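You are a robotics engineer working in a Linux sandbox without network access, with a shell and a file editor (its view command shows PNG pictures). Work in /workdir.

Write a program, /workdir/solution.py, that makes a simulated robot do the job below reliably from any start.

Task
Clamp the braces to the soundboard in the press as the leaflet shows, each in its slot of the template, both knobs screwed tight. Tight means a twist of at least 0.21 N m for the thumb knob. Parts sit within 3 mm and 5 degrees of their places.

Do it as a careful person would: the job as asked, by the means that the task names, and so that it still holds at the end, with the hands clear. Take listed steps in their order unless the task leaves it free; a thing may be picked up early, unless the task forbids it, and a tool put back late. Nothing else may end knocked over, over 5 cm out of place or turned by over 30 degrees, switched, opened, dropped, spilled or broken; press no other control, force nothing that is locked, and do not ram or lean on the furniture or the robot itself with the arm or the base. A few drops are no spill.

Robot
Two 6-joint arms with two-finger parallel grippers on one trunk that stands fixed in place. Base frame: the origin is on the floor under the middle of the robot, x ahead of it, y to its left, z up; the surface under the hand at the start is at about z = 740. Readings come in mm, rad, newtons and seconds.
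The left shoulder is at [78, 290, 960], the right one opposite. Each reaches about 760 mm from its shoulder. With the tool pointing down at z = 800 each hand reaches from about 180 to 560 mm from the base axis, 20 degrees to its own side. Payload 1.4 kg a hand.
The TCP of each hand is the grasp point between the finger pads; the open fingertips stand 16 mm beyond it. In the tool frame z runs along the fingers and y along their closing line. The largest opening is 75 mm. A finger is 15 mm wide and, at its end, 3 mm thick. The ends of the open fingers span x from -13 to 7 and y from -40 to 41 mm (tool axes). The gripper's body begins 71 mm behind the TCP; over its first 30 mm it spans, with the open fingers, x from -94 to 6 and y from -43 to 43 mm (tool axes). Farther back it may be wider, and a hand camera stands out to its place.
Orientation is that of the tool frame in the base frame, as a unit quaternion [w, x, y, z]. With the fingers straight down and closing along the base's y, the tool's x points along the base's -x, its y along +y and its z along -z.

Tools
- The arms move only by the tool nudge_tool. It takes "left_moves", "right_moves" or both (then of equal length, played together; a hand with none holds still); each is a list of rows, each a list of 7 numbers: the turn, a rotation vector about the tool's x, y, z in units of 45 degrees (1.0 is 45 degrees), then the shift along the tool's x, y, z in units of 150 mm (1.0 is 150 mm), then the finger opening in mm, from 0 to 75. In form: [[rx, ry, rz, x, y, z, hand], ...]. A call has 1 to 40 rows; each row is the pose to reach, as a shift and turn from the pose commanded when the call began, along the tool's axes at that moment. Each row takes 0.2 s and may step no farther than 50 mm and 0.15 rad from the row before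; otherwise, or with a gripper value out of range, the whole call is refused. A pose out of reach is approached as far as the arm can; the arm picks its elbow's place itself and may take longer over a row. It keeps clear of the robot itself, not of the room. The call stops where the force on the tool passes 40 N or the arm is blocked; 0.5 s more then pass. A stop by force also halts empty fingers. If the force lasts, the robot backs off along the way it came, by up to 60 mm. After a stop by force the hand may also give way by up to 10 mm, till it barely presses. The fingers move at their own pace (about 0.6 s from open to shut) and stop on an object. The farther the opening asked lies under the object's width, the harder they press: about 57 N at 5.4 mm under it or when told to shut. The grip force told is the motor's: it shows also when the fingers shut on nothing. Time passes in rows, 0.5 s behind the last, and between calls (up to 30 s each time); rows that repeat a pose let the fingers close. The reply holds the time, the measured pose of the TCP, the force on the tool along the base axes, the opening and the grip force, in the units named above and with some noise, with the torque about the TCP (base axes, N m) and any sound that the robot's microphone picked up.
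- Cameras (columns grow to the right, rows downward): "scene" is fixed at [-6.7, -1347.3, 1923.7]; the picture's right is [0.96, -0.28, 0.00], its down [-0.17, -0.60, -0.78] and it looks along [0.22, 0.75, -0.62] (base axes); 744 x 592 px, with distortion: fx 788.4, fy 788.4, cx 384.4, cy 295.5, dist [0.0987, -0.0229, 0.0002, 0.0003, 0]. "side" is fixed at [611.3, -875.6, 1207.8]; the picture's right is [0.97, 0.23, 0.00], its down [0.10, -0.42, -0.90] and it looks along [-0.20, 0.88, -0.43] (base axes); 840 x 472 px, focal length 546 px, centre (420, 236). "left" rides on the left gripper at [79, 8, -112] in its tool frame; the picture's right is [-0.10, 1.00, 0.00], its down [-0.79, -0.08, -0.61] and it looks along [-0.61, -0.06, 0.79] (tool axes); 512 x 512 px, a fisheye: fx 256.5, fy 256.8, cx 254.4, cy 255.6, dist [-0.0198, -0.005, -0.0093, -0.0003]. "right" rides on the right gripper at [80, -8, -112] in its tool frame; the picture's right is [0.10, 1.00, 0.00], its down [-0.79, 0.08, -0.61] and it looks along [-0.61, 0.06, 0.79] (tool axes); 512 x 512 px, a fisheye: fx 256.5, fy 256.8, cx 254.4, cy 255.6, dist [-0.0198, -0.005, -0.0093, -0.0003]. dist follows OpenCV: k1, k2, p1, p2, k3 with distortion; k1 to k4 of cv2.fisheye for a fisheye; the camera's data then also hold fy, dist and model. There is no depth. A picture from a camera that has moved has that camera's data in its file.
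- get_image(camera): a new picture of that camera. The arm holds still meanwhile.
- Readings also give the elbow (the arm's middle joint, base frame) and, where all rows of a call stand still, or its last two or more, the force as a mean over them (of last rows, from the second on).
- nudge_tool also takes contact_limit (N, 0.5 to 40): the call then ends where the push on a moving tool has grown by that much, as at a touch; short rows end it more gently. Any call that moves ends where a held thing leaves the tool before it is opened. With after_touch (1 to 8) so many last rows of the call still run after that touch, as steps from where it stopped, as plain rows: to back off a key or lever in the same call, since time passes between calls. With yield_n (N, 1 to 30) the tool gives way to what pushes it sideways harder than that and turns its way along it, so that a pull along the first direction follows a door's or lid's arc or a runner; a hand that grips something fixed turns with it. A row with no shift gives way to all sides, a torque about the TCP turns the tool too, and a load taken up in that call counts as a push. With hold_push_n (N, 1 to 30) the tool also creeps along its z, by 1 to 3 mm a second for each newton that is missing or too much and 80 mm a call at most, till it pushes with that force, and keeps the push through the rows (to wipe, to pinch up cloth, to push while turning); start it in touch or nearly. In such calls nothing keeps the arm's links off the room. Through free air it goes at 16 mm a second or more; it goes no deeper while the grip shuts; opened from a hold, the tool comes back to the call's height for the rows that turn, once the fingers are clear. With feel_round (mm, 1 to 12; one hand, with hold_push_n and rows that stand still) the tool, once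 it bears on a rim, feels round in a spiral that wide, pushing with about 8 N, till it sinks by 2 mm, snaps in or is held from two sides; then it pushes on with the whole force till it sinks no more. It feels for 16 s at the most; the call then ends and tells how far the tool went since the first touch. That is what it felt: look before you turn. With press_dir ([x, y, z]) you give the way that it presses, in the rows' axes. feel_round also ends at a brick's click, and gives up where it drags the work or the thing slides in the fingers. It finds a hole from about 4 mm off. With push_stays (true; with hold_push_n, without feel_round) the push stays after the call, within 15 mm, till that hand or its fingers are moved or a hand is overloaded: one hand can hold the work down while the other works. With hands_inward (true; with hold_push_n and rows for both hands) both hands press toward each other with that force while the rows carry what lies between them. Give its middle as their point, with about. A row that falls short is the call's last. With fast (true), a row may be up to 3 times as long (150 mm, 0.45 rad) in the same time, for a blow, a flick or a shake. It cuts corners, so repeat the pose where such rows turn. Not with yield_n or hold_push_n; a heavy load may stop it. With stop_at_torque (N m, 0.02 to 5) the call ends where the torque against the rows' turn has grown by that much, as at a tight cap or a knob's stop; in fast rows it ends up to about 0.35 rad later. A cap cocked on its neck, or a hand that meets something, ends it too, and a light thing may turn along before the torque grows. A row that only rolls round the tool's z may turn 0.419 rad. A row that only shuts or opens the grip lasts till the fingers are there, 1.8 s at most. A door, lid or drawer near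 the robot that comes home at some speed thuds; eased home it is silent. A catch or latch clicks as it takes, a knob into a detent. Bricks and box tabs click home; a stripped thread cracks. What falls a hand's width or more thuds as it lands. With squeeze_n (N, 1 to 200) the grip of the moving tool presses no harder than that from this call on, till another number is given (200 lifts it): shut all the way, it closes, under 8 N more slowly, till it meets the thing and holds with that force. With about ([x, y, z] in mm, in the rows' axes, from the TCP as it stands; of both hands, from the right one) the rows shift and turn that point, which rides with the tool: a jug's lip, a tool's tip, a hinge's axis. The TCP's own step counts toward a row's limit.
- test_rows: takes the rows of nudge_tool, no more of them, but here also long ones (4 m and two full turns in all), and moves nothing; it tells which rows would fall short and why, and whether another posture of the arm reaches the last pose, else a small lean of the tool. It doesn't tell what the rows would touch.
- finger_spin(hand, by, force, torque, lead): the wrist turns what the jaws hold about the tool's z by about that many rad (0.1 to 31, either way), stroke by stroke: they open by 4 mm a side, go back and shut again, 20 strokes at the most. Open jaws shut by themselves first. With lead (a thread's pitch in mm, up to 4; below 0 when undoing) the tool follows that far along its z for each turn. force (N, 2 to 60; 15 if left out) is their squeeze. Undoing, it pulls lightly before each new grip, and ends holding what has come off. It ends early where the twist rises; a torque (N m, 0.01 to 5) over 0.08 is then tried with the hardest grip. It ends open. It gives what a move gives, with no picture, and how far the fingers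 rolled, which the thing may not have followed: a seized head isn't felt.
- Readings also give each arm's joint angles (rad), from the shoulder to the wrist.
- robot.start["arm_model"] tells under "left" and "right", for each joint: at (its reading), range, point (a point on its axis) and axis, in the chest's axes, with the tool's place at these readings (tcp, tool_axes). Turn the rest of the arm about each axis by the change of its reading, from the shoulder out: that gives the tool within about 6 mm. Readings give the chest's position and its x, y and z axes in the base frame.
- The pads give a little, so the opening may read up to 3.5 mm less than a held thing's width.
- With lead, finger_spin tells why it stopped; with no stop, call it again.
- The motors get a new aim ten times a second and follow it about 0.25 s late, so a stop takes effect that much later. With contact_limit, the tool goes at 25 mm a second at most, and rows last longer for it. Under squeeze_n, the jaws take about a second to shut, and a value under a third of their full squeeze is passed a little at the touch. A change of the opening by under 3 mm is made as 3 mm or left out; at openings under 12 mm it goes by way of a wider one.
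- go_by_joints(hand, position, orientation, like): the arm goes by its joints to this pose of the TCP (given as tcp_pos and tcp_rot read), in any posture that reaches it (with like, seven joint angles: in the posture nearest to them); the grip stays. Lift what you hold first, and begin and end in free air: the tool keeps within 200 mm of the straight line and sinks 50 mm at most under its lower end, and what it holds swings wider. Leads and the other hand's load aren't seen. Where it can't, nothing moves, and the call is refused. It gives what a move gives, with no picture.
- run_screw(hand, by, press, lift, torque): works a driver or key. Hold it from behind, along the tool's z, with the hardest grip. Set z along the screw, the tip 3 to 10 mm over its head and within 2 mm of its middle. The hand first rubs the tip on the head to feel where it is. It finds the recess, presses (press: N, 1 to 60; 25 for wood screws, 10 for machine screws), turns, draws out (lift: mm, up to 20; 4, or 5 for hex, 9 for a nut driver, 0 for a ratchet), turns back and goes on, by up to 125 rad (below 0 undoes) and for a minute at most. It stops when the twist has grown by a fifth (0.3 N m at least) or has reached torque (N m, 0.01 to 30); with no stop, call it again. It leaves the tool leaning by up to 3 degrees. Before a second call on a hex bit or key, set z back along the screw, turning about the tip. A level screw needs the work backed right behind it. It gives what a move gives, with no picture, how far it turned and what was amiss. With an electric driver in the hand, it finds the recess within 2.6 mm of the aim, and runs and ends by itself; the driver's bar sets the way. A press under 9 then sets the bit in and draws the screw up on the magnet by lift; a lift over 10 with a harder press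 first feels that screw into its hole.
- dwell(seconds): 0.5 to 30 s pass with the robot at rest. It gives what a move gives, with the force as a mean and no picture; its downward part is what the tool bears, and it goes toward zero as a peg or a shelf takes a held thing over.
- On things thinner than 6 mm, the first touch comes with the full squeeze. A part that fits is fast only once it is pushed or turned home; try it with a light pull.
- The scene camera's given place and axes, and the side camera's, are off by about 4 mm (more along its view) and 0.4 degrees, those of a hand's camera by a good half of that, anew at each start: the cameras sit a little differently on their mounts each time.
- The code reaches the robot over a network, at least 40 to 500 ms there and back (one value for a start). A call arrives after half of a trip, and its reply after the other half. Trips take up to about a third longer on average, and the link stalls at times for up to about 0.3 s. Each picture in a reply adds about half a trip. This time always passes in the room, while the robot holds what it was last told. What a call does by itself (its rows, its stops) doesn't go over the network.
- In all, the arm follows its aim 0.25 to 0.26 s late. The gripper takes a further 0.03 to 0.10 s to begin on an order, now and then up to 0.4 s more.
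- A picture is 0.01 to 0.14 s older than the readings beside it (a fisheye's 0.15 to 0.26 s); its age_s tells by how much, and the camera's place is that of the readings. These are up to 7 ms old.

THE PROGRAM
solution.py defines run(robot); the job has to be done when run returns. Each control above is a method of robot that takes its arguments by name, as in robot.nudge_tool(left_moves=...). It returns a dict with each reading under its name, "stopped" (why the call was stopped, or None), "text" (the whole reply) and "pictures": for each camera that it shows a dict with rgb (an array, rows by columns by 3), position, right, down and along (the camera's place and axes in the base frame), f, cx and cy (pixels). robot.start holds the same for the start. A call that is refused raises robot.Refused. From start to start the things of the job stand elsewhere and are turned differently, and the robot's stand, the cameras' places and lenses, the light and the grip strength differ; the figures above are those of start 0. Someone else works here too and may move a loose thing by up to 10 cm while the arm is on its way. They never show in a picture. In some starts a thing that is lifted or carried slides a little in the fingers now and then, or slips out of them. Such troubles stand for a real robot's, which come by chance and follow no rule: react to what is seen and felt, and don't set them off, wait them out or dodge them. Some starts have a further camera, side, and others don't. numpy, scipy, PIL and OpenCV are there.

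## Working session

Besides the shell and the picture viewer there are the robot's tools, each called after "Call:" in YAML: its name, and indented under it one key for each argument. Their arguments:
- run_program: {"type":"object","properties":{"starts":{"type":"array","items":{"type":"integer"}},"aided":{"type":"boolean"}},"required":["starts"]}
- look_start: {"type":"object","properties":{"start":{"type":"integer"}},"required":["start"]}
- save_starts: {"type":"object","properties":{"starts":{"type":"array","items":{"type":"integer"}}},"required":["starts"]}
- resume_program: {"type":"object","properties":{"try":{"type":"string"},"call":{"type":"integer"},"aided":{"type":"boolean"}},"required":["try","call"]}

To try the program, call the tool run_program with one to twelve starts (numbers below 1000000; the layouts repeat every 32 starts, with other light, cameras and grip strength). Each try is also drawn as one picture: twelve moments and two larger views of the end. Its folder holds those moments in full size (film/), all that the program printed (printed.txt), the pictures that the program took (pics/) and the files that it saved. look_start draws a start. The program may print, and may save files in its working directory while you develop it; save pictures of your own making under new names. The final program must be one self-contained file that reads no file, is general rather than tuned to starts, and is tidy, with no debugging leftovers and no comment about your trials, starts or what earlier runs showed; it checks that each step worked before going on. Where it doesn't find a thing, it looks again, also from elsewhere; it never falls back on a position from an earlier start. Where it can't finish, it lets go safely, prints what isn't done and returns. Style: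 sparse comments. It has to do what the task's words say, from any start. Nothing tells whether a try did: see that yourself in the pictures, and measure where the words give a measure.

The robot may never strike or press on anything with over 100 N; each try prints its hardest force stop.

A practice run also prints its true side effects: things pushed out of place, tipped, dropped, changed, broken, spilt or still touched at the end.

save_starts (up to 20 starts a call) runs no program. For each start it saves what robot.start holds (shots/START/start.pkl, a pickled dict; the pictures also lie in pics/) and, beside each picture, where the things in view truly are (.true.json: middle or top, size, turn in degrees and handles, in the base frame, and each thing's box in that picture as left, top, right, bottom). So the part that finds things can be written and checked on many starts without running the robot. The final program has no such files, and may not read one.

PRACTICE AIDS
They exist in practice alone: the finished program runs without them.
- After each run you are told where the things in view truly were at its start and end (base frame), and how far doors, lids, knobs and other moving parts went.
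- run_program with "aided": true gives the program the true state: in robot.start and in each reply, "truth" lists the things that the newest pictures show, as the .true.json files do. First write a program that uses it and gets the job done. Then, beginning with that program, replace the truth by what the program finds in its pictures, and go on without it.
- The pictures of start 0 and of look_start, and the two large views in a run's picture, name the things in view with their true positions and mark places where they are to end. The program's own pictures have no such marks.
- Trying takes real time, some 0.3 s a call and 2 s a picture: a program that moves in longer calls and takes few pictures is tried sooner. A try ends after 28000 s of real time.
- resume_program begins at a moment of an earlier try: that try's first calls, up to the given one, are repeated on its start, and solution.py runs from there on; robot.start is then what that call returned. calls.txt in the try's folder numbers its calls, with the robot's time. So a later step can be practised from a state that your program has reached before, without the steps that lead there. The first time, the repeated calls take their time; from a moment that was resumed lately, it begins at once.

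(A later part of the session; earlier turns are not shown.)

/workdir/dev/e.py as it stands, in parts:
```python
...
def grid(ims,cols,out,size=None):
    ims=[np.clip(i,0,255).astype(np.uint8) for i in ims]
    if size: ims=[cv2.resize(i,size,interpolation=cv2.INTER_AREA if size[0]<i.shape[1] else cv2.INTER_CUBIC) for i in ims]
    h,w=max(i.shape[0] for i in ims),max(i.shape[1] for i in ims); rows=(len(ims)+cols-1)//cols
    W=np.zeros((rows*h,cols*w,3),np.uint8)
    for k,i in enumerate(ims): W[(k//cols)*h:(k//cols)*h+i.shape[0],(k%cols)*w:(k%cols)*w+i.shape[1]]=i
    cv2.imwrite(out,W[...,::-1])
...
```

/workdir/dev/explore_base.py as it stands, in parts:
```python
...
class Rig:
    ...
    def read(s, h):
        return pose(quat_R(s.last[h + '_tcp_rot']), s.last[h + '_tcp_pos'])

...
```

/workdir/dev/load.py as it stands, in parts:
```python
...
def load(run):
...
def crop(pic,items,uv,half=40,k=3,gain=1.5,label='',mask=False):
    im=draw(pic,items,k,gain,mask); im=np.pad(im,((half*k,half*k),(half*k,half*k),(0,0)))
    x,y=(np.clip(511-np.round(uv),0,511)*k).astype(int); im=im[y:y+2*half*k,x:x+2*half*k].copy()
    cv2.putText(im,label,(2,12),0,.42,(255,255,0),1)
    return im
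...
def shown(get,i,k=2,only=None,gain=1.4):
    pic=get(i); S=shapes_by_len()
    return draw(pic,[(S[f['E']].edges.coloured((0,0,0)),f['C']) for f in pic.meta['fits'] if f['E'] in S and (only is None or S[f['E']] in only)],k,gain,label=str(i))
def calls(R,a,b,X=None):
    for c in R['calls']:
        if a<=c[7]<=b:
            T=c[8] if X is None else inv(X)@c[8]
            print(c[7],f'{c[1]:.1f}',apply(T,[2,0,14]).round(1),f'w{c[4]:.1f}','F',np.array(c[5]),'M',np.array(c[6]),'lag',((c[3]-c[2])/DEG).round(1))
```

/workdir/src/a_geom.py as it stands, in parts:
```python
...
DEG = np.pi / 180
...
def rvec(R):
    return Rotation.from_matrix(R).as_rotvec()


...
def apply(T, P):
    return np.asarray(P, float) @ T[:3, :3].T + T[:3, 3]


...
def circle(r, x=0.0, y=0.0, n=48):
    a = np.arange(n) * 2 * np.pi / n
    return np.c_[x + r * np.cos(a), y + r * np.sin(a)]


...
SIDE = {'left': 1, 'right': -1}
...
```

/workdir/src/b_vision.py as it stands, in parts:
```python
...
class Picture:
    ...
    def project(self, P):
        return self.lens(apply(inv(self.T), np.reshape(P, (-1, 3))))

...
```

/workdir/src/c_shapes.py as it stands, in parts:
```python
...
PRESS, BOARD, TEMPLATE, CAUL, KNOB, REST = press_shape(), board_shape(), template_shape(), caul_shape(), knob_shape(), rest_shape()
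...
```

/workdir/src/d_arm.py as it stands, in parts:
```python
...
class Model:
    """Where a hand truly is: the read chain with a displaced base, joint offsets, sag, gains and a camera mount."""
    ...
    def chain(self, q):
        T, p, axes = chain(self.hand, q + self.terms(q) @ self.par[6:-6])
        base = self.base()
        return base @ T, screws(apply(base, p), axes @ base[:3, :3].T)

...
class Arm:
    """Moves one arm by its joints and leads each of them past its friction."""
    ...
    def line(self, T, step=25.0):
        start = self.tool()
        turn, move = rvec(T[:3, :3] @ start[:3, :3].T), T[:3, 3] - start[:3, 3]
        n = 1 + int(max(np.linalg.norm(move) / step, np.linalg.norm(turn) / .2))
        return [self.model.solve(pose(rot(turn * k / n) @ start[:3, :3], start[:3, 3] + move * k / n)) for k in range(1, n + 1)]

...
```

```bash
cd /workdir && for s in 5 8; do echo == $s; cut -c1-190 runs/010_start$s/log.txt; done; for s in 0 22; do echo == $s; grep -v was runs/010_start$s/log.txt | cut -c1-190; done
```

```text
== 5
[62s c29 p11] checkpoint press
[75s c34 p13] move left 0.8 25 [ 32.14 -35.85  13.96] 30.63687008294891
[88s c41 p15] took 30.5 170 0.98 [ 0.23 -0.07 -2.27  1.2   1.92 -0.06]
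[100s c46 p15] move left 1.6 30 [73.98 41.55 13.86] 53.826267627922185
[115s c53 p16] d, best_move(M[:1], BOARD, board.X, [b.press.X @ shift(z=4.2)], b.boxes([board]), 50), 25)
  File "solution.py", line 1353, in lift
    b.take(arm, thing, move.grasp, squeeze)
    ~~~~~~^^^^^^^^^^^^^^^^^^^^^^^^^^^^^^^^^
  File "solution.py", line 1151, in take
    arm.follow(arm.line(shift(z=25) @ arm.tool()), .3)
    ~~~~~~~~~~^^^^^^^^^^^^^^^^^^^^^^^^^^^^^^^^^^^^^^^^
  File "solution.py", line 675, in follow
    self.send(aims + [aims[-1], self.led(path[-1])], pace)
    ~~~~~~~~~^^^^^^^^^^^^^^^^^^^^^^^^^^^^^^^^^^^^^^^^^^^^^
  File "solution.py", line 1302, in send_
    return _send(self, aims, pace, **options)
  File "solution.py", line 657, in send
    raise Trouble(f"the {self.hand} arm was stopped: {reply['stopped'] or 'out of reach'}")
<run_path>.Trouble: the left arm was stopped: stopped in row 6 (left hand): the held thing left the tool; the commanded pose is now the measured one

== 8
[56s c29 p11] checkpoint press
[68s c34 p13] move left 0.4 15 [34.47 36.48 13.77] 30.63687008294891
[85s c44 p15] took 30.6 151 0.99 [ 0.06  0.13  4.3   3.3  -1.18  0.22]
[96s c49 p15] move left 1.5 30 [86.71 29.59 13.86] 54.30908070202327
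[114s c59 p17] took 54.1 170 0.83 [-1.04 -0.29 -0.3   1.27 -0.44 -0.04]
[121s c60 p17] Traceback (most recent call last):
  File "solution.py", line 1385, in run
    onto_studs(b, arm, 2.5, [])
    ~~~~~~~~~~^^^^^^^^^^^^^^^^^
  File "solution.py", line 1316, in onto_studs
    b.travel(arm, arm.model.solve(b.press.X @ shift(z=9) @ S @ inv(thing.X)))
    ~~~~~~~~^^^^^^^^^^^^^^^^^^^^^^^^^^^^^^^^^^^^^^^^^^^^^^^^^^^^^^^^^^^^^^^^^
  File "solution.py", line 970, in travel
    arm.send(path + path[-1:] * 2 + [arm.led(last)], pace)
    ~~~~~~~~^^^^^^^^^^^^^^^^^^^^^^^^^^^^^^^^^^^^^^^^^^^^^^
  File "solution.py", line 1302, in send_
    return _send(self, aims, pace, **options)
  File "solution.py", line 657, in send
    raise Trouble(f"the {self.hand} arm was stopped: {reply['stopped'] or 'out of reach'}")
<run_path>.Trouble: the left arm was stopped: stopped in row 20 (left hand): the held thing left the tool; the commanded pose is now the measured one

== 0
[51s c29 p11] checkpoint press
[61s c34 p13] move left 0.2 5 [ 36.85 -37.12  13.05] 30.63687008294891
[75s c43 p15] took 30.7 160 0.98 [ 0.24 -0.   -4.85  2.39  3.13  0.04]
[83s c47 p15] move left 0.2 5 [85.31 31.98 13.05] 55.543957544742234
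[95s c55 p17] took 53.8 192 0.93 [ 0.27 -0.04  0.86  1.7  -1.94  0.13]
[143s c90 p23] DIP soundboard at [-0.3  -0.66  0.13] then [-0.45 -0.77  0.36 -0.43  0.07 -2.82] OUT moved [ 0.09 -0.05  0.08 -0.11 -0.06  0.11]
[154s c99 p26] DIP soundboard at [-1.49  0.02 -0.14] then [-0.74  0.64 -4.36 -0.74  0.07 -5.24] IN moved [ 0.17  0.21  0.01  0.07 -0.13  0.04]
[171s c112 p29] DIP soundboard at [ 0.82 -0.34 -0.39] then [ 0.43 -0.43  0.09  0.46  0.17 -3.63] OUT moved [-0.13 -0.05  0.02  0.03 -0.04 -0.11]
[180s c120 p32] DIP soundboard at [-0.22 -0.53 -0.26] then [ 0.02  0.29 -2.38  0.04  0.22 -5.6 ] IN moved [ 0.12 -0.04  0.06 -0.05 -0.03  0.06]
[184s c122 p33] down: held 190 0.9 holes [ 130.24   -1.14   24.93 -130.98   -0.23    4.67]
[189s c125 p34] checkpoint board
[193s c126 p34] move right 1.7 25 [-69.1   32.    18.26] 55.8
[204s c134 p36] took 54.5 508 0.97 [ 0.16 -0.12  0.23 -0.43  0.84 -0.04]
[240s c156 p41] DIP template at [-0.11 -0.12 -0.  ] then [-0.9   0.38 -6.44 -0.9   0.53 -4.63] IN moved [ 0.04  0.03  0.02 -0.04  0.04  0.01]
[296s c196 p47] DIP template at [-0.08 -1.37 -0.7 ] then [-1.22 -0.21 -9.18 -1.22  0.43 -7.3 ] IN moved [ 0.02  0.02  0.   -0.04  0.03  0.01]
[309s c205 p50] DIP template at [0.6  0.89 0.62] then [ 0.33  0.28 -2.82  0.33  0.47 -3.06] IN moved [ 0.04  0.07 -0.   -0.04  0.01 -0.05]
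[313s c209 p52] DIP template at [-0.15  0.76  0.82] then [-0.02  0.4  -1.48 -0.02  0.59 -1.74] OUT moved [ 0.03  0.06  0.01 -0.04  0.02 -0.04]
[362s c244 p58] DIP template at [-1.5  -0.78 -0.13] then [-1.23  0.21 -8.82 -1.23  0.45 -7.72] IN moved [-0.01 -0.03 -0.   -0.01  0.01  0.06]
[366s c246 p59] down: held 486 0.93 holes [ 131.68   -0.06   22.88 -130.32   -0.03   22.62]
[371s c249 p60] checkpoint template
== 22
[49s c29 p11] checkpoint press
[59s c34 p13] move left 0.4 10 [ 35.66 -36.8   13.47] 30.63687008294891
[72s c43 p15] took 31.2 161 0.97 [ 0.07 -0.09 -2.3   1.08  1.74 -0.05]
[81s c48 p15] move left 0.6 15 [83.73 33.87 13.77] 55.543957544742234
[94s c57 p17] took 53.7 187 0.91 [-0.09 -0.14  0.92  2.   -2.11 -0.15]
[105s c65 p20] DIP soundboard at [-0.13  0.19  0.05] then [ 0.21  0.88 -2.54  0.22  0.72 -4.22] IN moved [-0.04 -0.02  0.04  0.03 -0.09 -0.12]
[113s c72 p23] DIP soundboard at [ 0.81 -0.04 -0.1 ] then [ 0.89  0.48 -3.56  0.91  0.72 -6.34] IN moved [ 0.01 -0.01  0.02  0.02 -0.03 -0.06]
[127s c84 p27] DIP soundboard at [ 0.68 -0.49 -0.01] then [ 0.97  0.09 -4.49  0.99  0.62 -7.27] IN moved [-0.05 -0.03  0.03  0.04 -0.15 -0.16]
[139s c94 p30] DIP soundboard at [-0.62 -0.55 -0.46] then [ 0.16  0.87 -6.16  0.17  0.58 -7.64] IN moved [-0.02 -0.02  0.03  0.03 -0.07 -0.09]
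[144s c96 p31] down: held 172 0.84 holes [ 130.49    1.04    3.08 -131.5    -1.69    2.85]
[148s c99 p32] checkpoint board
[152s c100 p32] move right 1.9 30 [-70.27  32.    18.16] 55.8
[167s c110 p34] took 54.1 504 0.95 [-0.02 -0.07  0.34 -0.43  1.07 -0.02]
[229s c150 p40] DIP template at [0.37 0.89 0.68] then [ 0.33  1.25 -0.77  0.34  0.48  1.42] OUT moved [ 0.01 -0.01 -0.   -0.02  0.01  0.03]
[241s c160 p43] DIP template at [-0.32  0.02 -0.24] then [-0.47  0.34 -4.6  -0.45 -0.19 -2.09] IN moved [ 0.04 -0.14  0.01  0.01  0.    0.18]
[289s c196 p49] DIP template at [-0.85 -0.63 -0.88] then [ -1.27   0.05 -10.36  -1.2   -0.69  -4.01] IN moved [ 0.04  0.12 -0.03  0.11 -0.07 -0.23]
[345s c236 p55] DIP template at [-1.48  0.77  0.95] then [-0.3   3.19 -1.02 -0.29  1.44  0.33] OUT moved [-0.   -0.8  -0.05  0.07 -0.08  0.94]
[395s c272 p61] DIP template at [-1.28 -1.07 -0.06] then [-1.32  0.18 -4.79 -1.3   0.57 -2.22] IN moved [ 0.    0.   -0.02  0.02 -0.02 -0.01]
[399s c274 p62] down: held 481 0.91 holes [ 130.15    0.16    2.68 -131.85    0.3     2.5 ]
[403s c277 p63] checkpoint template
```

```bash
cd /workdir && grep -E "move|took" runs/008_start5/printed.txt; cat > t2.py <<'E'
exec(open('dev/load.py').read())
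ims=[]
R,get=load('010_start5'); calls(R,46,54); ims.append(shown(get,16,2))
R,get=load('010_start8'); calls(R,55,61); ims.append(shown(get,17,2))
grid(ims,2,'v1.png',(800,800))
E
python3 t2.py; tail -12 runs/010_start5/calls.txt | cut -c1-200
```

```text
[71s c34 p13] move left 0.8 25 [ 32.17 -35.74  13.96] 30.799002882215543
[86s c42 p15] took 31.4 173 0.98 [ 0.14 -0.13 -2.09  1.35  1.55 -0.12]
[100s c48 p15] move left 1.6 30 [73.94 41.49 13.86] 54.08486437162421
[114s c56 p17] took 53.8 185 0.92 [-0.27  0.08  1.03 -0.87 -0.92  0.25]
[156s c77 p24] move right 1.5 25 [-54.1   49.55  18.26] 21.4
[172s c86 p26] took 17.1 183 0.38 [ 0.75  0.23 -1.22  3.04 -2.14 -0.82]
46 100.2 [549.7 329.9 790.8] w39.5 F [2.6 0.6 0.3] M [0.   0.08 0.  ] lag [ 0.   2.6  1.2 -3.8  0.   0.2]
47 103.0 [592.9 408.5 792.2] w62.4 F [-3.9 -1.4 -0.8] M [ 0.06 -0.02  0.03] lag [ 10.8 -16.5  30.4 -21.   15.8  35.3]
49 106.1 [593.8 404.2 776.2] w62.4 F [2.4 1.8 0. ] M [ 0.02 -0.01 -0.03] lag [-0.1 -1.4 -1.9  3.2 -0.5  0.2]
50 108.5 [594.2 404.2 769. ] w62.4 F [ 0.2  0.  -0.8] M [ 0.02 -0.01  0.  ] lag [ 0.  -0.8 -0.9  1.4 -0.2 -0.3]
51 110.7 [594.1 403.9 768. ] w62.4 F [ 0.5 -0.5  0. ] M [-0.01  0.06  0.06] lag [ 0.  -0.2 -0.1 -0.2 -0.   0.2]
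52 112.5 [594.3 403.4 768. ] w53.5 F [0.2 0.2 0.4] M [ 0.02  0.03 -0.02] lag [-0.1 -0.1 -0.1 -0.2 -0.2 -0. ]
53 115.0 [595.9 403.8 794.3] w33.6 F [ 0.8  0.6 -1. ] M [ 0.01 -0.04  0.02] lag [-0.   1.7  2.6 -4.4 -0.2 -0. ]
55 108.1 [543.8 314.9 767. ] w63.6 F [ 1.7  0.9 -0.1] M [-0.02  0.04  0.  ] lag [-0.4  0.  -0.1 -0.3 -1.   0.2]
56 109.8 [542.9 315.9 766.5] w63.6 F [ 0.4  0.4 -0.2] M [0.03 0.03 0.04] lag [ 0.1 -0.1 -0.2 -0.2 -0.2 -0.7]
57 111.8 [542.9 315.9 766.5] w54.1 F [-0.4  0.3 -0.5] M [-0.02  0.    0.  ] lag [ 0.  -0.2 -0.2 -0.2 -0.1 -0.1]
58 114.2 [544.1 316.7 790.2] w54.1 F [ 1.4  0.6 -0.1] M [ 0.   -0.04 -0.03] lag [ 0.1  2.   1.6 -4.  -0.1 -0.1]
60 121.0 [537.1  79.  815.5] w29.6 F [0.  0.8 0. ] M [-0.02  0.06 -0.02] lag [ -35.9   -9.4   23.1  -13.4  -49.6 -117.5]
42 91.2 s nudge_tool
43 93.0 s nudge_tool
44 95.5 s nudge_tool
45 97.1 s nudge_tool
46 100.2 s nudge_tool
47 103.0 s nudge_tool
48 103.5 s get_image
49 106.1 s nudge_tool
50 108.5 s nudge_tool
51 110.7 s nudge_tool
52 112.5 s nudge_tool
53 115.0 s nudge_tool
```

View /workdir/v1.png

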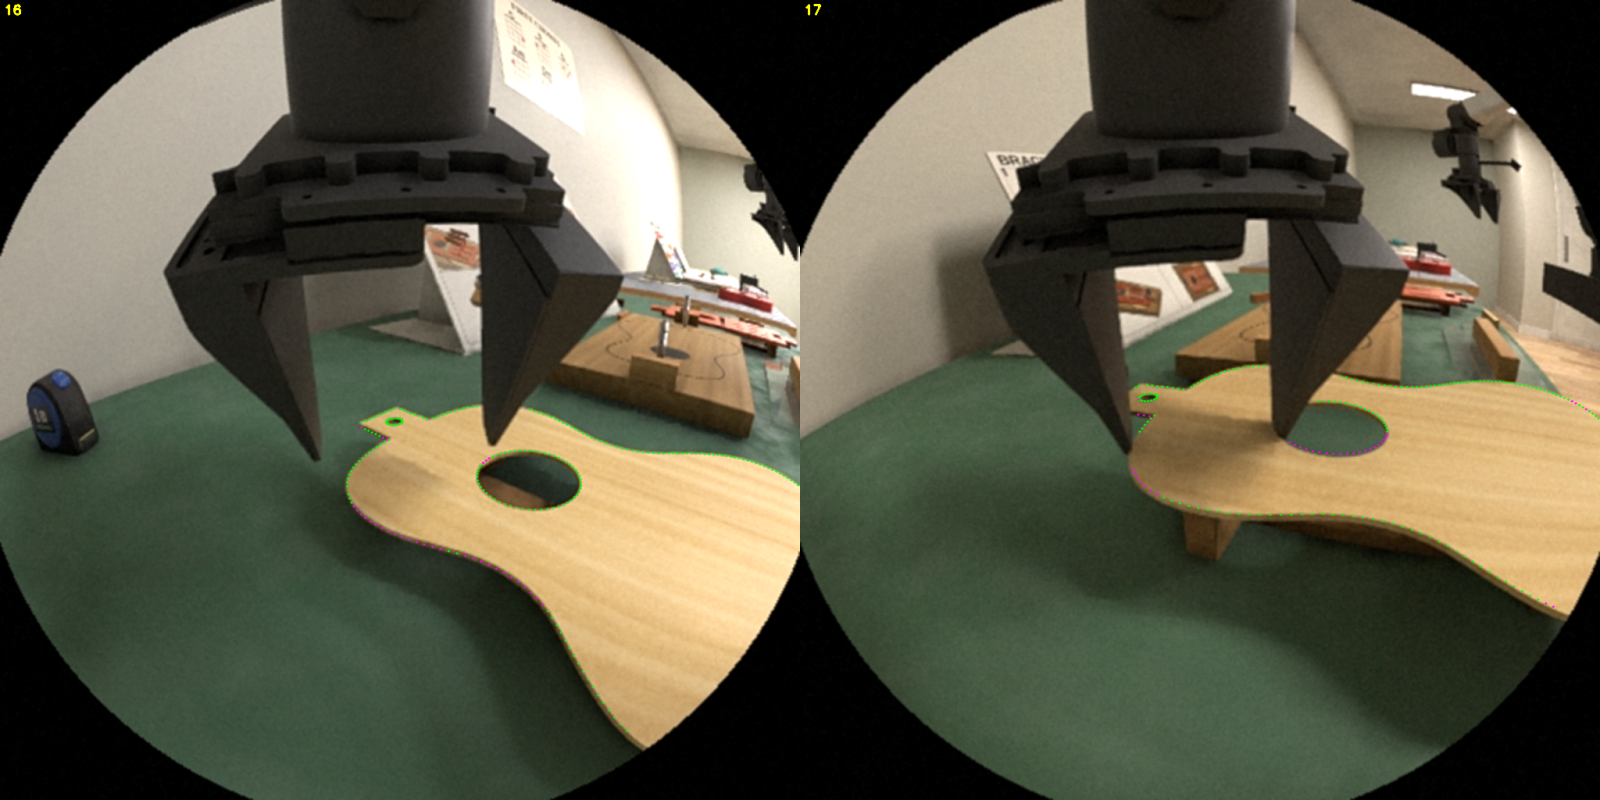

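```bash
cd /workdir && cat > t2.py <<'E'
exec(open('dev/load.py').read())
R,get=load('010_start5'); calls(R,36,46)
for i in (13,14,15,16): m=R['pics'][i]; X=m['T']@max(m['fits'],key=lambda f:f['good'])['C']; print(i,X[:3,3],rvec(X[:3,:3])/DEG)
R,get=load('010_start8'); calls(R,44,56)
for i in (13,14,15,16,17): m=R['pics'][i]; X=m['T']@max(m['fits'],key=lambda f:f['good'])['C']; print(i,X[:3,3],rvec(X[:3,:3])/DEG)
g=[g for g in BOARD.grasps if g.tilt==30][0]; print(apply(g.G,[2,0,14]))
E
python3 t2.py
```

```text
37 81.6 [577.8 328.6 776.3] w40.0 F [ 1.1  0.9 -0.4] M [ 0.02  0.04 -0.02] lag [-0.2 -1.8 -1.1  2.4 -0.6  0. ]
38 83.8 [578.1 329.6 766. ] w40.0 F [ 0.2  0.1 -0.5] M [ 0.    0.01 -0.01] lag [ 0.  -1.4 -0.2  0.9  0.   0.1]
39 85.7 [578.5 329.6 766.3] w30.5 F [ 2.3 -0.2  1. ] M [0.02 0.01 0.01] lag [ 0.  -0.4  0.4 -0.6 -0.   0.1]
40 88.3 [578.  329.7 790.2] w30.5 F [-1.8 -1.1  0.7] M [ 0.03 -0.09  0.02] lag [ 0.   2.2  1.3 -3.8 -0.1  0.1]
42 91.2 [544.2 328.4 773.3] w30.5 F [ 1.2  0.7 -0.2] M [0.   0.02 0.01] lag [  0.3   4.7 -13.5   7.6  -0.4  -2.4]
43 93.0 [547.2 329.4 773.9] w30.5 F [ 0.8  0.4 -0.3] M [0.   0.04 0.  ] lag [ 0.  -0.5 -0.3  0.3  0.1  0.4]
44 95.5 [548.6 329.8 765.8] w30.5 F [-0.9  0.5 -0.5] M [ 0.    0.01 -0.01] lag [-0.  -1.1 -0.8  1.6 -0.3 -0.2]
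45 97.1 [548.7 329.9 765.9] w39.5 F [-1.5 -0.4  0.1] M [ 0.02 -0.02  0.  ] lag [-0.   0.  -0.3  0.1 -0.1  0.2]
46 100.2 [549.7 329.9 790.8] w39.5 F [2.6 0.6 0.3] M [0.   0.08 0.  ] lag [ 0.   2.6  1.2 -3.8  0.   0.2]
13 [543.6  367.24 765.41] [ 0.14 -0.17 -2.14]
14 [543.62 367.52 765.51] [ 0.25 -0.2  -2.27]
15 [544.51 370.01 789.38] [ 0.51 -0.4  -4.6 ]
16 [514.4  368.56 764.8 ] [ 0.74 -0.51 -2.21]
45 88.0 [487.2 325.8 773.5] w30.6 F [ 1.6 -0.5 -0.7] M [-0.01  0.02  0.04] lag [  0.1   4.1 -11.5   6.4   1.5   4.2]
46 89.7 [489.1 326.3 773.2] w30.6 F [ 0.8 -0.3 -0.7] M [ 0.01 -0.02 -0.01] lag [-0.  -0.6  0.   0.  -0.   0.2]
47 92.0 [488.1 325.5 764. ] w30.6 F [-0.3  0.1 -0.6] M [-0.02  0.01 -0.03] lag [-0.1 -1.1 -1.2  2.  -0.1 -0.2]
48 93.2 [488.2 325.7 764. ] w39.4 F [ 0.1  0.1 -0.6] M [-0.05  0.   -0.02] lag [-0.1 -0.  -0.3 -0.2 -0.  -0.1]
49 96.1 [489.5 325.9 788.5] w39.4 F [ 2.8  0.7 -0.3] M [ 0.    0.03 -0.02] lag [-0.   2.6  1.6 -4.4 -0.  -0. ]
50 100.1 [543.2 317.9 793.6] w63.6 F [-0.3 -0.7 -1.3] M [0.   0.07 0.05] lag [ 4.  -7.9 12.9 -7.1 29.1 71. ]
52 102.6 [542.3 316.2 775.7] w63.6 F [-0.3  0.7 -0.5] M [-0.03  0.02 -0.02] lag [-0.3 -1.6 -1.8  3.3 -0.7 -0.6]
53 104.4 [543.1 315.3 776. ] w63.6 F [1.  0.9 0.8] M [-0.02  0.03  0.01] lag [ 0.1 -0.1 -0.2 -0.4  0.3  1.1]
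54 106.4 [543.4 315.9 766.9] w63.6 F [-0.6  0.6 -0.3] M [ 0.01 -0.01 -0.02] lag [-0.1 -1.1 -0.7  1.6 -0.6 -1. ]
55 108.1 [543.8 314.9 767. ] w63.6 F [ 1.7  0.9 -0.1] M [-0.02  0.04  0.  ] lag [-0.4  0.  -0.1 -0.3 -1.   0.2]
56 109.8 [542.9 315.9 766.5] w63.6 F [ 0.4  0.4 -0.2] M [0.03 0.03 0.04] lag [ 0.1 -0.1 -0.2 -0.2 -0.2 -0.7]
13 [483.46 290.5  764.75] [ 0.13 -0.21  1.65]
14 [482.15 290.15 763.85] [ 0.13 -0.07  1.49]
15 [486.1  288.57 786.4 ] [ 0.24 -0.21  6.28]
16 [454.97 287.61 764.25] [ 0.46 -0.27  1.87]
17 [457.39 287.3  787.42] [ 0.57 -0.52  1.96]
[91.96 16.73  0.73]
```

```bash
cd /workdir && cat > t2.py <<'E'
exec(open('dev/load.py').read())
R,get=load('010_start0'); ims=[]
X=R['pics'][32]['T']@R['pics'][32]['fits'][1]['C']
calls(R,118,125,X)
for i,s in ((32,1),(33,1),(34,1),(59,-1),(60,-1),(59,1)):
    pic=get(i); ims.append(crop(pic,[],pic.project(apply(X,[s*131,0,25]))[0],45,6,1.5,str(i)))
calls(R,244,249,X)
grid(ims,3,'v1.png')
E
python3 t2.py
```

```text
119 180.4 [83.8 33.2 41.8] w53.8 F [-2.1  1.4 -0.7] M [-0.01 -0.02  0.  ] lag [-0.1 -1.5 -0.1 -0.1 -0.3 -0.1]
121 184.2 [83.1 32.4 17.8] w53.8 F [-0.2  0.   6.8] M [ 0.14 -0.14  0.05] lag [ 0.1 -1.5 -3.6  5.9  0.4  0.2]
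123 185.7 [81.5 27.1 15. ] w64.7 F [-1.2 -0.9  1.5] M [-0.01  0.06 -0.03] lag [-0.   1.2  0.4 -0.6 -0.1  0.2]
124 188.6 [81.1 26.5 42.5] w64.7 F [-2.1  0.3 -0.6] M [-0.04  0.   -0.03] lag [-0.   4.   2.5 -5.2 -0.   0.2]
245 366.1 [-62.8  30.3  27. ] w54.5 F [0.7 0.4 8.2] M [-0.18 -0.27  0.06] lag [ 0.  -2.4 -1.4  2.  -0.1 -0.1]
247 367.6 [-55.1  21.   25.2] w62.4 F [-0.1 -0.2  1.5] M [-0.01  0.04 -0.03] lag [-0.1  1.1  0.1 -0.1 -0.3 -0.2]
248 370.7 [-51.1  15.6  57.6] w62.4 F [3.2 0.7 0.4] M [-0.13  0.04 -0.05] lag [ 0.   3.4  3.1 -3.7 -0.1 -0.2]
```

View /workdir/v1.png

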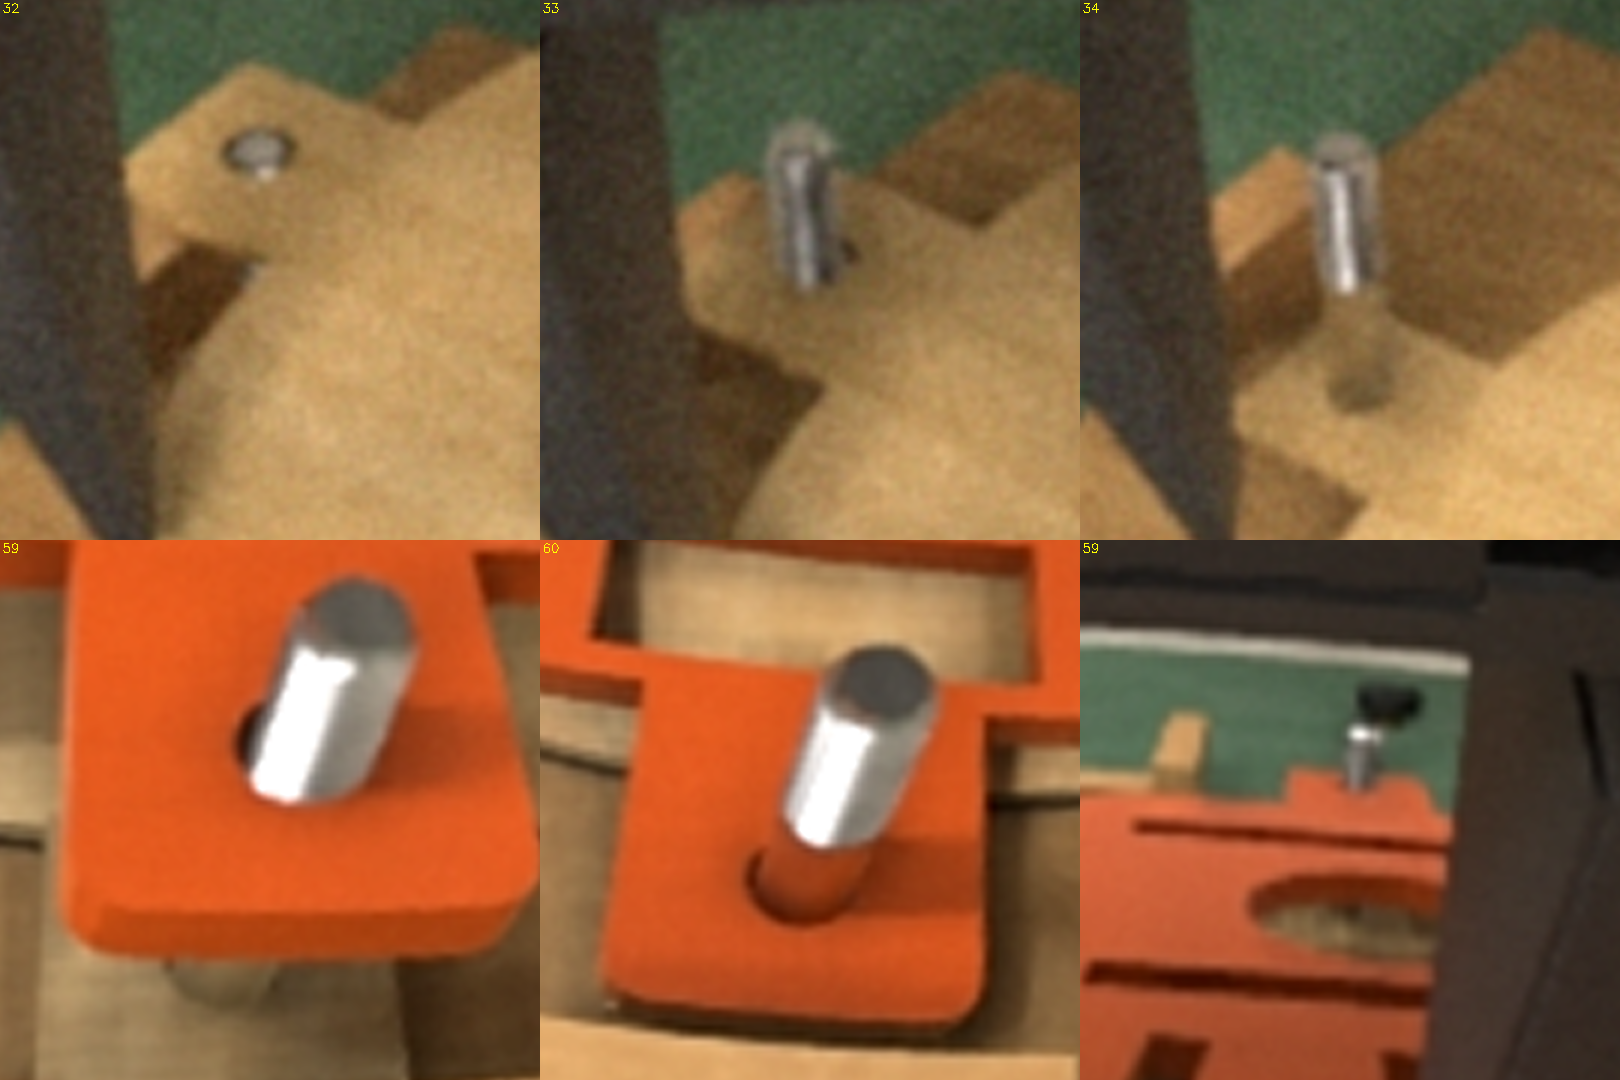

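```bash
cd /workdir && sed -n '/move right/,$p' runs/010_start22/log.txt | grep was | head -12| cut -c1-150; cat > t2.py <<'E'
exec(open('dev/load.py').read())
R,get=load('010_start22')
for s in R['sends']:
    if 113<=s['call']<=135:
        aims=s['aims']; print(s['call'],'lead',((aims[1]-s['q0'])/DEG).round(2),'rest',((aims[-1]-s['q0'])/DEG).round(2),'got',((s['q']-s['q0'])/DEG).round(2))
print(s['q']/DEG)
E
python3 t2.py
```

```text
[186s c120 p35]    was [ 6.39 -1.32 -5.32  0.26  0.34 -0.12] now [ 0.53  1.94  0.19  0.26 -0.59  0.01] 8 0.92 0.99
[199s c129 p36]    was [ 0.82  1.94  0.5   0.28 -0.54  0.01] now [-0.48 -0.07 -0.06  0.47  0.03  0.08] 8 0.91 0.94
[212s c138 p37]    was [-0.58  0.03 -0.27  0.51  0.17  0.08] now [-0.1  -0.88 -0.79  0.46  0.19  0.11] 8 0.91 0.93
[227s c147 p38]    was [-0.1  -0.68 -0.8   0.5   0.32  0.1 ] now [ 0.06 -0.29 -0.03  0.22  0.2   0.15] 8 0.9 0.98
[239s c157 p41]    was [-0.76 -1.48 -1.1  -0.29  0.16  0.17] now [-0.   -0.17 -0.12  0.14  0.31  0.2 ] 5 0.88 0.99
[256s c170 p44]    was [-1.36  0.22 -0.03  0.35  0.28  0.21] now [ 0.14 -1.71 -1.21  0.16  0.32  0.24] 8 0.93 0.85
[269s c179 p45]    was [ 0.05 -1.64 -1.71  0.16  0.5   0.24] now [-0.56 -1.05 -0.52 -0.28  0.38  0.31] 8 0.88 0.89
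[275s c184 p46]    was [-0.43 -0.99 -0.47 -0.23  0.48  0.31] now [ 0.2  -0.01  0.12  0.04  0.51  0.32] 4 0.89 0.89
[287s c193 p47]    was [-0.38 -0.49 -0.17 -0.02  0.55  0.33] now [-0.82  0.07  0.15  0.02  0.5   0.34] 8 0.91 0.85
[304s c206 p50]    was [-0.32  1.74  1.56 -0.49  0.65  0.37] now [ 0.96  0.27 -0.18  0.08  0.79  0.35] 8 0.92 0.95
[316s c215 p51]    was [ 1.15  0.64 -0.22  0.12  0.91  0.35] now [ 0.21  0.2   0.2  -0.07  0.46  0.34] 8 0.94 0.85
[329s c224 p52]    was [-0.93 -0.4  -0.25 -0.08  0.58  0.33] now [ 0.19  0.23 -0.31  0.15  0.78  0.36] 8 0.89 0.89
113 lead [-0.    1.53 -0.22 -2.43 -2.02 -0.98] rest [-0.   -0.03 -0.22 -1.77 -1.15 -0.35] got [ 0.05  0.58  0.02 -0.64 -0.49 -0.41]
114 lead [-0.   -2.23 -0.22 -1.96 -1.49 -0.03] rest [-0.   -0.69 -0.22 -1.25 -0.57 -0.03] got [-0.01 -0.06  0.08 -0.47 -0.   -0.06]
115 lead [-0.   -2.25 -0.22 -1.74 -1.69  0.77] rest [-0.   -0.7  -0.22 -0.98 -0.73  0.15] got [ 0.04  0.02  0.02 -0.11 -0.01  0.4 ]
116 lead [-0.   -2.38 -0.22 -1.8  -1.7  -0.9 ] rest [-0.   -0.8  -0.22 -0.99 -0.69 -0.31] got [-0.05 -0.01 -0.01 -0.01 -0.1  -0.35]
117 lead [-0.   -2.42 -0.22 -1.94 -1.83  0.66] rest [-0.   -0.81 -0.22 -1.07 -0.79  0.07] got [ 0.06 -0.    0.02 -0.15 -0.02  0.35]
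118 lead [-0.   -2.53 -0.22 -1.9  -1.76 -0.89] rest [-0.   -0.9  -0.22 -1.   -0.68 -0.33] got [-0.04 -0.03  0.17 -0.33 -0.16 -0.4 ]
119 lead [-0.   -2.69 -0.22 -0.65 -0.46 -0.06] rest [-0.   -1.03 -0.22 -0.65 -0.46 -0.06] got [ 0.03 -0.1   0.25 -0.1  -0.01 -0.01]
120 lead [-0.   -2.75 -0.22 -1.85 -0.46  0.61] rest [-0.   -1.07 -0.22 -0.95 -0.46  0.07] got [ 0.   -0.37  0.26 -0.73  0.12  0.58]
122 lead [-0.   -0.72 -0.22 -0.56 -1.95 -0.81] rest [-0.   -0.72 -0.22 -0.56 -0.86 -0.31] got [-0.1   0.01  0.19 -0.04 -0.12  0.  ]
123 lead [-0.   -0.72 -0.22 -0.56 -2.11 -0.9 ] rest [-0.   -0.72 -0.22 -0.56 -1.   -0.39] got [ 0.05  0.01  0.02  0.47 -0.38 -0.29]
124 lead [-0.   -2.54 -0.22 -1.93 -0.54  0.44] rest [-0.   -0.86 -0.22 -1.07 -0.54 -0.07] got [ 0.   -0.01 -0.02 -0.08 -0.   -0.  ]
125 lead [-0.   -0.75 -0.22 -1.96 -0.54  0.48] rest [-0.   -0.75 -0.22 -1.06 -0.54 -0.04] got [ 0.01  0.01 -0.   -0.01 -0.    0.11]
126 lead [-0.   -0.75 -0.22 -2.09 -0.54 -0.15] rest [-0.   -0.75 -0.22 -1.14 -0.54 -0.15] got [-0.07 -0.01  0.01 -0.09 -0.02 -0.11]
127 lead [-0.   -0.75 -0.22 -2.05 -0.54 -0.15] rest [-0.   -0.75 -0.22 -1.07 -0.54 -0.15] got [-0.03 -0.   -0.04  0.08  0.01 -0.01]
128 lead [ 1.02 -2.81 -0.22 -2.19  1.94 -0.15] rest [ 0.55 -1.12 -0.22 -1.17  0.82 -0.15] got [ 0.66 -0.14  0.02 -0.48  1.5   0.  ]
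129 lead [-0.03 -2.73 -0.22 -0.83 -0.56 -0.15] rest [-0.03 -1.02 -0.22 -0.83 -0.56 -0.15] got [-0.02 -0.01 -0.01  0.11 -0.01  0.  ]
131 lead [-0.03 -2.84 -0.22 -0.83 -0.56 -0.15] rest [-0.03 -1.11 -0.22 -0.83 -0.56 -0.15] got [ 0.02 -0.24  0.01 -0.02 -0.   -0.  ]
132 lead [-0.03 -0.84 -0.22 -0.83  0.71 -0.79] rest [-0.03 -0.84 -0.22 -0.83 -0.4  -0.28] got [-0.03  0.01  0.   -0.    0.3  -0.12]
133 lead [-0.03 -0.84 -0.22 -0.83 -1.88 -0.15] rest [-0.03 -0.84 -0.22 -0.83 -0.79 -0.15] got [-0.02 -0.    0.    0.    0.01 -0.  ]
134 lead [-0.03 -0.84 -0.22 -0.83 -1.99 -0.15] rest [-0.03 -0.84 -0.22 -0.83 -0.88 -0.15] got [-0.09 -0.01  0.25  0.03 -0.41  0.01]
135 lead [-0.03 -2.71 -0.22 -2.02 -0.6  -0.15] rest [-0.03 -0.97 -0.22 -1.02 -0.6  -0.15] got [ 0.12 -0.41  0.15 -0.54  0.11 -0.  ]
[ 27.38  51.41  68.41  40.91  63.89 -56.9 ]
```

```bash
cd /workdir && cat dev/plot.py | head -20; cat > t2.py <<'E'
exec(open('dev/load.py').read())
W=np.full((1000,1800,3),255,np.uint8)
cols=[(255,0,0),(0,150,0),(0,0,255),(200,0,200),(0,170,170),(120,120,0)]
k=0
for run in ('010_start0','010_start22'):
  R,get=load(run)
  for hand in SIDE:
    m=Model(hand); row=k; k+=1
    S=[s for s in R['sends'] if s['hand']==hand and len(s['aims'])>=4 and not s['opt']]
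    for j in range(6):
        x0,y0=j*300,row*250+125
        cv2.line(W,(x0+5,y0),(x0+295,y0),(0,0,0)); cv2.putText(W,f'{run[4:]} {hand} j{j+1}',(x0+5,y0-108),0,.45,(0,0,0))
        for v in (-2,-1,1,2): cv2.line(W,(x0+5,y0-v*45),(x0+295,y0-v*45),(220,220,220))
        for i,s in enumerate(S):
            lead=s['aims'][-2][j]; way=np.sign(lead-s['aims'][-1][j])
            if abs(lead-s['aims'][-1][j])<1e-4: continue
            load_=m.load(s['q']); pred=way*(Arm.FRICTION+Arm.LOAD_FRICTION*abs(load_))[j]-(Arm.SAG*load_)[j]
            mv=(s['q']-s['q0'])[j]*way/DEG; x=x0+5+int(290*i/len(S))
            cv2.circle(W,(x,y0-int(pred/DEG*45)),1,(0,0,0),-1)
            cv2.circle(W,(x,y0-int((lead-s['q'][j])/DEG*45)),2,(255,0,0) if mv<.1 else (0,160,0) if mv<2 else (0,0,255),-1)
cv2.imwrite('v1.png',W[...,::-1])
E
python3 t2.py
```

```text
import numpy as np, cv2
def scatter(panels,out,cols=3,W=480,H=360):
    rows=(len(panels)+cols-1)//cols
    im=np.full((rows*H,cols*W,3),255,np.uint8)
    cs=[(200,0,0),(0,0,220),(0,140,0),(0,140,220),(160,0,160),(90,90,90)]
    for i,(title,series,*lim) in enumerate(panels):
        ox,oy=(i%cols)*W,(i//cols)*H
        X=np.concatenate([np.asarray(s[0],float) for s in series]);Y=np.concatenate([np.asarray(s[1],float) for s in series])
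        x0,x1,y0,y1=lim[0] if lim else (X.min(),X.max(),Y.min(),Y.max())
        x1+=1e-9;y1+=1e-9
        f=lambda x,y:(int(ox+45+(np.clip(x,x0,x1)-x0)/(x1-x0)*(W-60)),int(oy+H-25-(np.clip(y,y0,y1)-y0)/(y1-y0)*(H-50)))
        for t in np.linspace(0,1,5):
            x=x0+t*(x1-x0);y=y0+t*(y1-y0)
            cv2.line(im,f(x,y0),f(x,y1),(215,215,215));cv2.line(im,f(x0,y),f(x1,y),(215,215,215))
            cv2.putText(im,f'{x:.3g}',(f(x,y0)[0]-12,oy+H-8),0,.38,(0,0,0));cv2.putText(im,f'{y:.3g}',(ox+2,f(x0,y)[1]+4),0,.38,(0,0,0))
        cv2.putText(im,title,(ox+50,oy+16),0,.5,(0,0,0))
        for k,s in enumerate(series):
            for x,y in zip(s[0],s[1]): cv2.circle(im,f(x,y),2,cs[k%6],-1)
            if len(s)>2: cv2.polylines(im,[np.array([f(x,y) for x,y in zip(s[0],s[1])])],False,cs[k%6])
    cv2.imwrite(out,im)
```

View /workdir/v1.png

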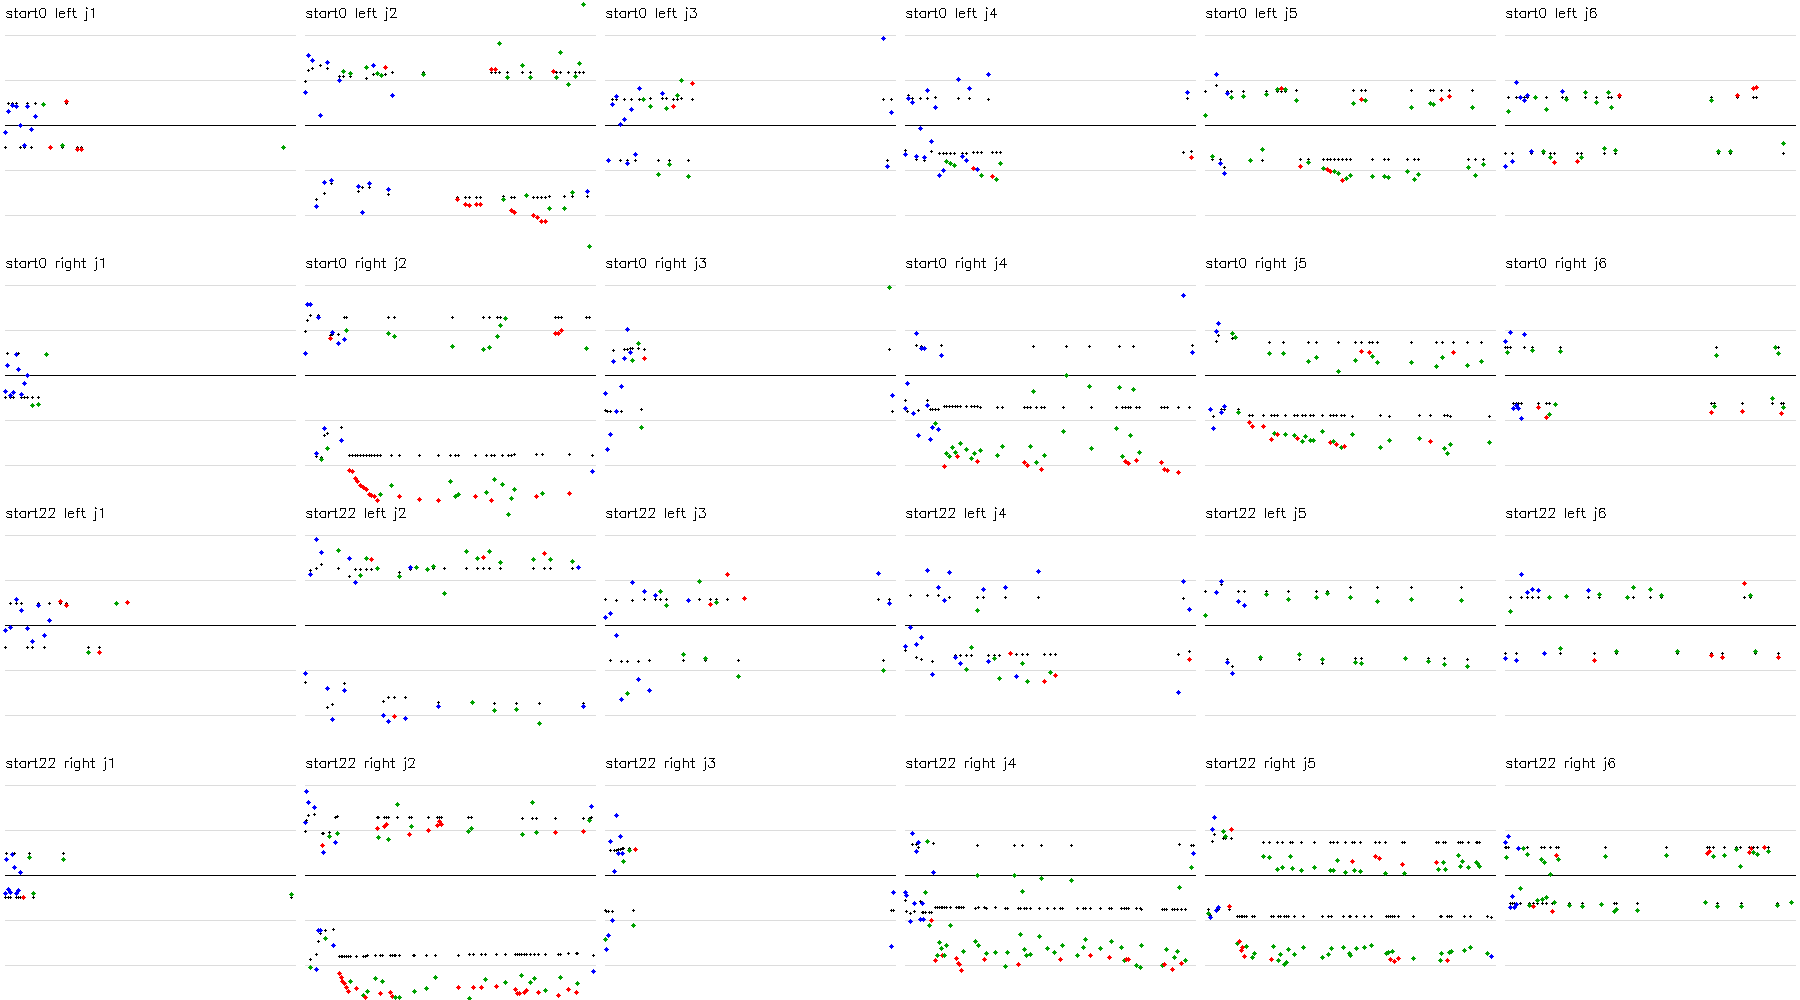

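```bash
cd /workdir && cat > t2.py <<'E'
exec(open('dev/load.py').read())
for run in ('010_start0','010_start22','010_start5'):
  R,get=load(run)
  for hand in SIDE:
    S=[s for s in R['sends'] if s['hand']==hand]; A=[];B=[];Hh=[]
    m=Model(hand); Ls=[]
    for s in S:
        T,p,ax=chain(hand,s['q']); J=np.cross(ax,T[:3,3]-p)/1000
        tau=J@np.array(s['F'])+ax@np.array(s['M']); A.append((s['aims'][-1]-s['q'])/DEG); B.append(tau); Ls.append(m.load(s['q']))
    A=np.array(A);B=np.array(B);Ls=np.array(Ls); out=[]
    for j in range(6):
        X=np.c_[A[:,j],Ls[:,j],np.ones(len(A))]; c=np.linalg.lstsq(X,B[:,j],rcond=None)[0]; out.append(f'{c[0]:.2f}/{c[1]:.2f}({np.std(B[:,j]-X@c):.2f})')
    print(run,hand,len(A),*out)
E
python3 t2.py
```

```text
010_start0 left 80 -0.17/0.00(0.21) -0.57/0.08(0.38) -0.97/0.44(0.41) 0.11/3.79(0.31) -0.18/-3.84(0.10) -0.06/0.00(0.05)
010_start0 right 106 -0.12/0.00(0.26) -1.13/-0.12(0.54) -1.07/-0.87(0.63) -0.01/12.81(0.43) -0.01/7.76(0.08) -0.07/0.00(0.07)
010_start22 left 56 -0.35/0.00(0.24) 0.58/0.87(0.39) -0.32/3.42(0.61) 0.28/3.60(0.43) -0.12/0.22(0.09) -0.05/0.00(0.05)
010_start22 right 155 0.03/0.00(0.28) -0.57/0.77(0.39) -0.19/0.64(0.53) 0.17/-2.77(0.37) -0.09/1.79(0.09) -0.06/0.00(0.06)
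010_start5 left 25 -0.32/0.00(0.27) 0.36/0.26(0.38) -0.63/9.36(0.55) 0.44/1.33(0.43) -0.10/1.02(0.09) -0.22/0.00(0.06)
010_start5 right 9 -0.07/0.00(0.09) 0.79/0.10(0.56) -0.94/-8.28(0.85) 2.02/-5.11(0.63) -0.10/1.42(0.04) -0.04/0.00(0.05)
```

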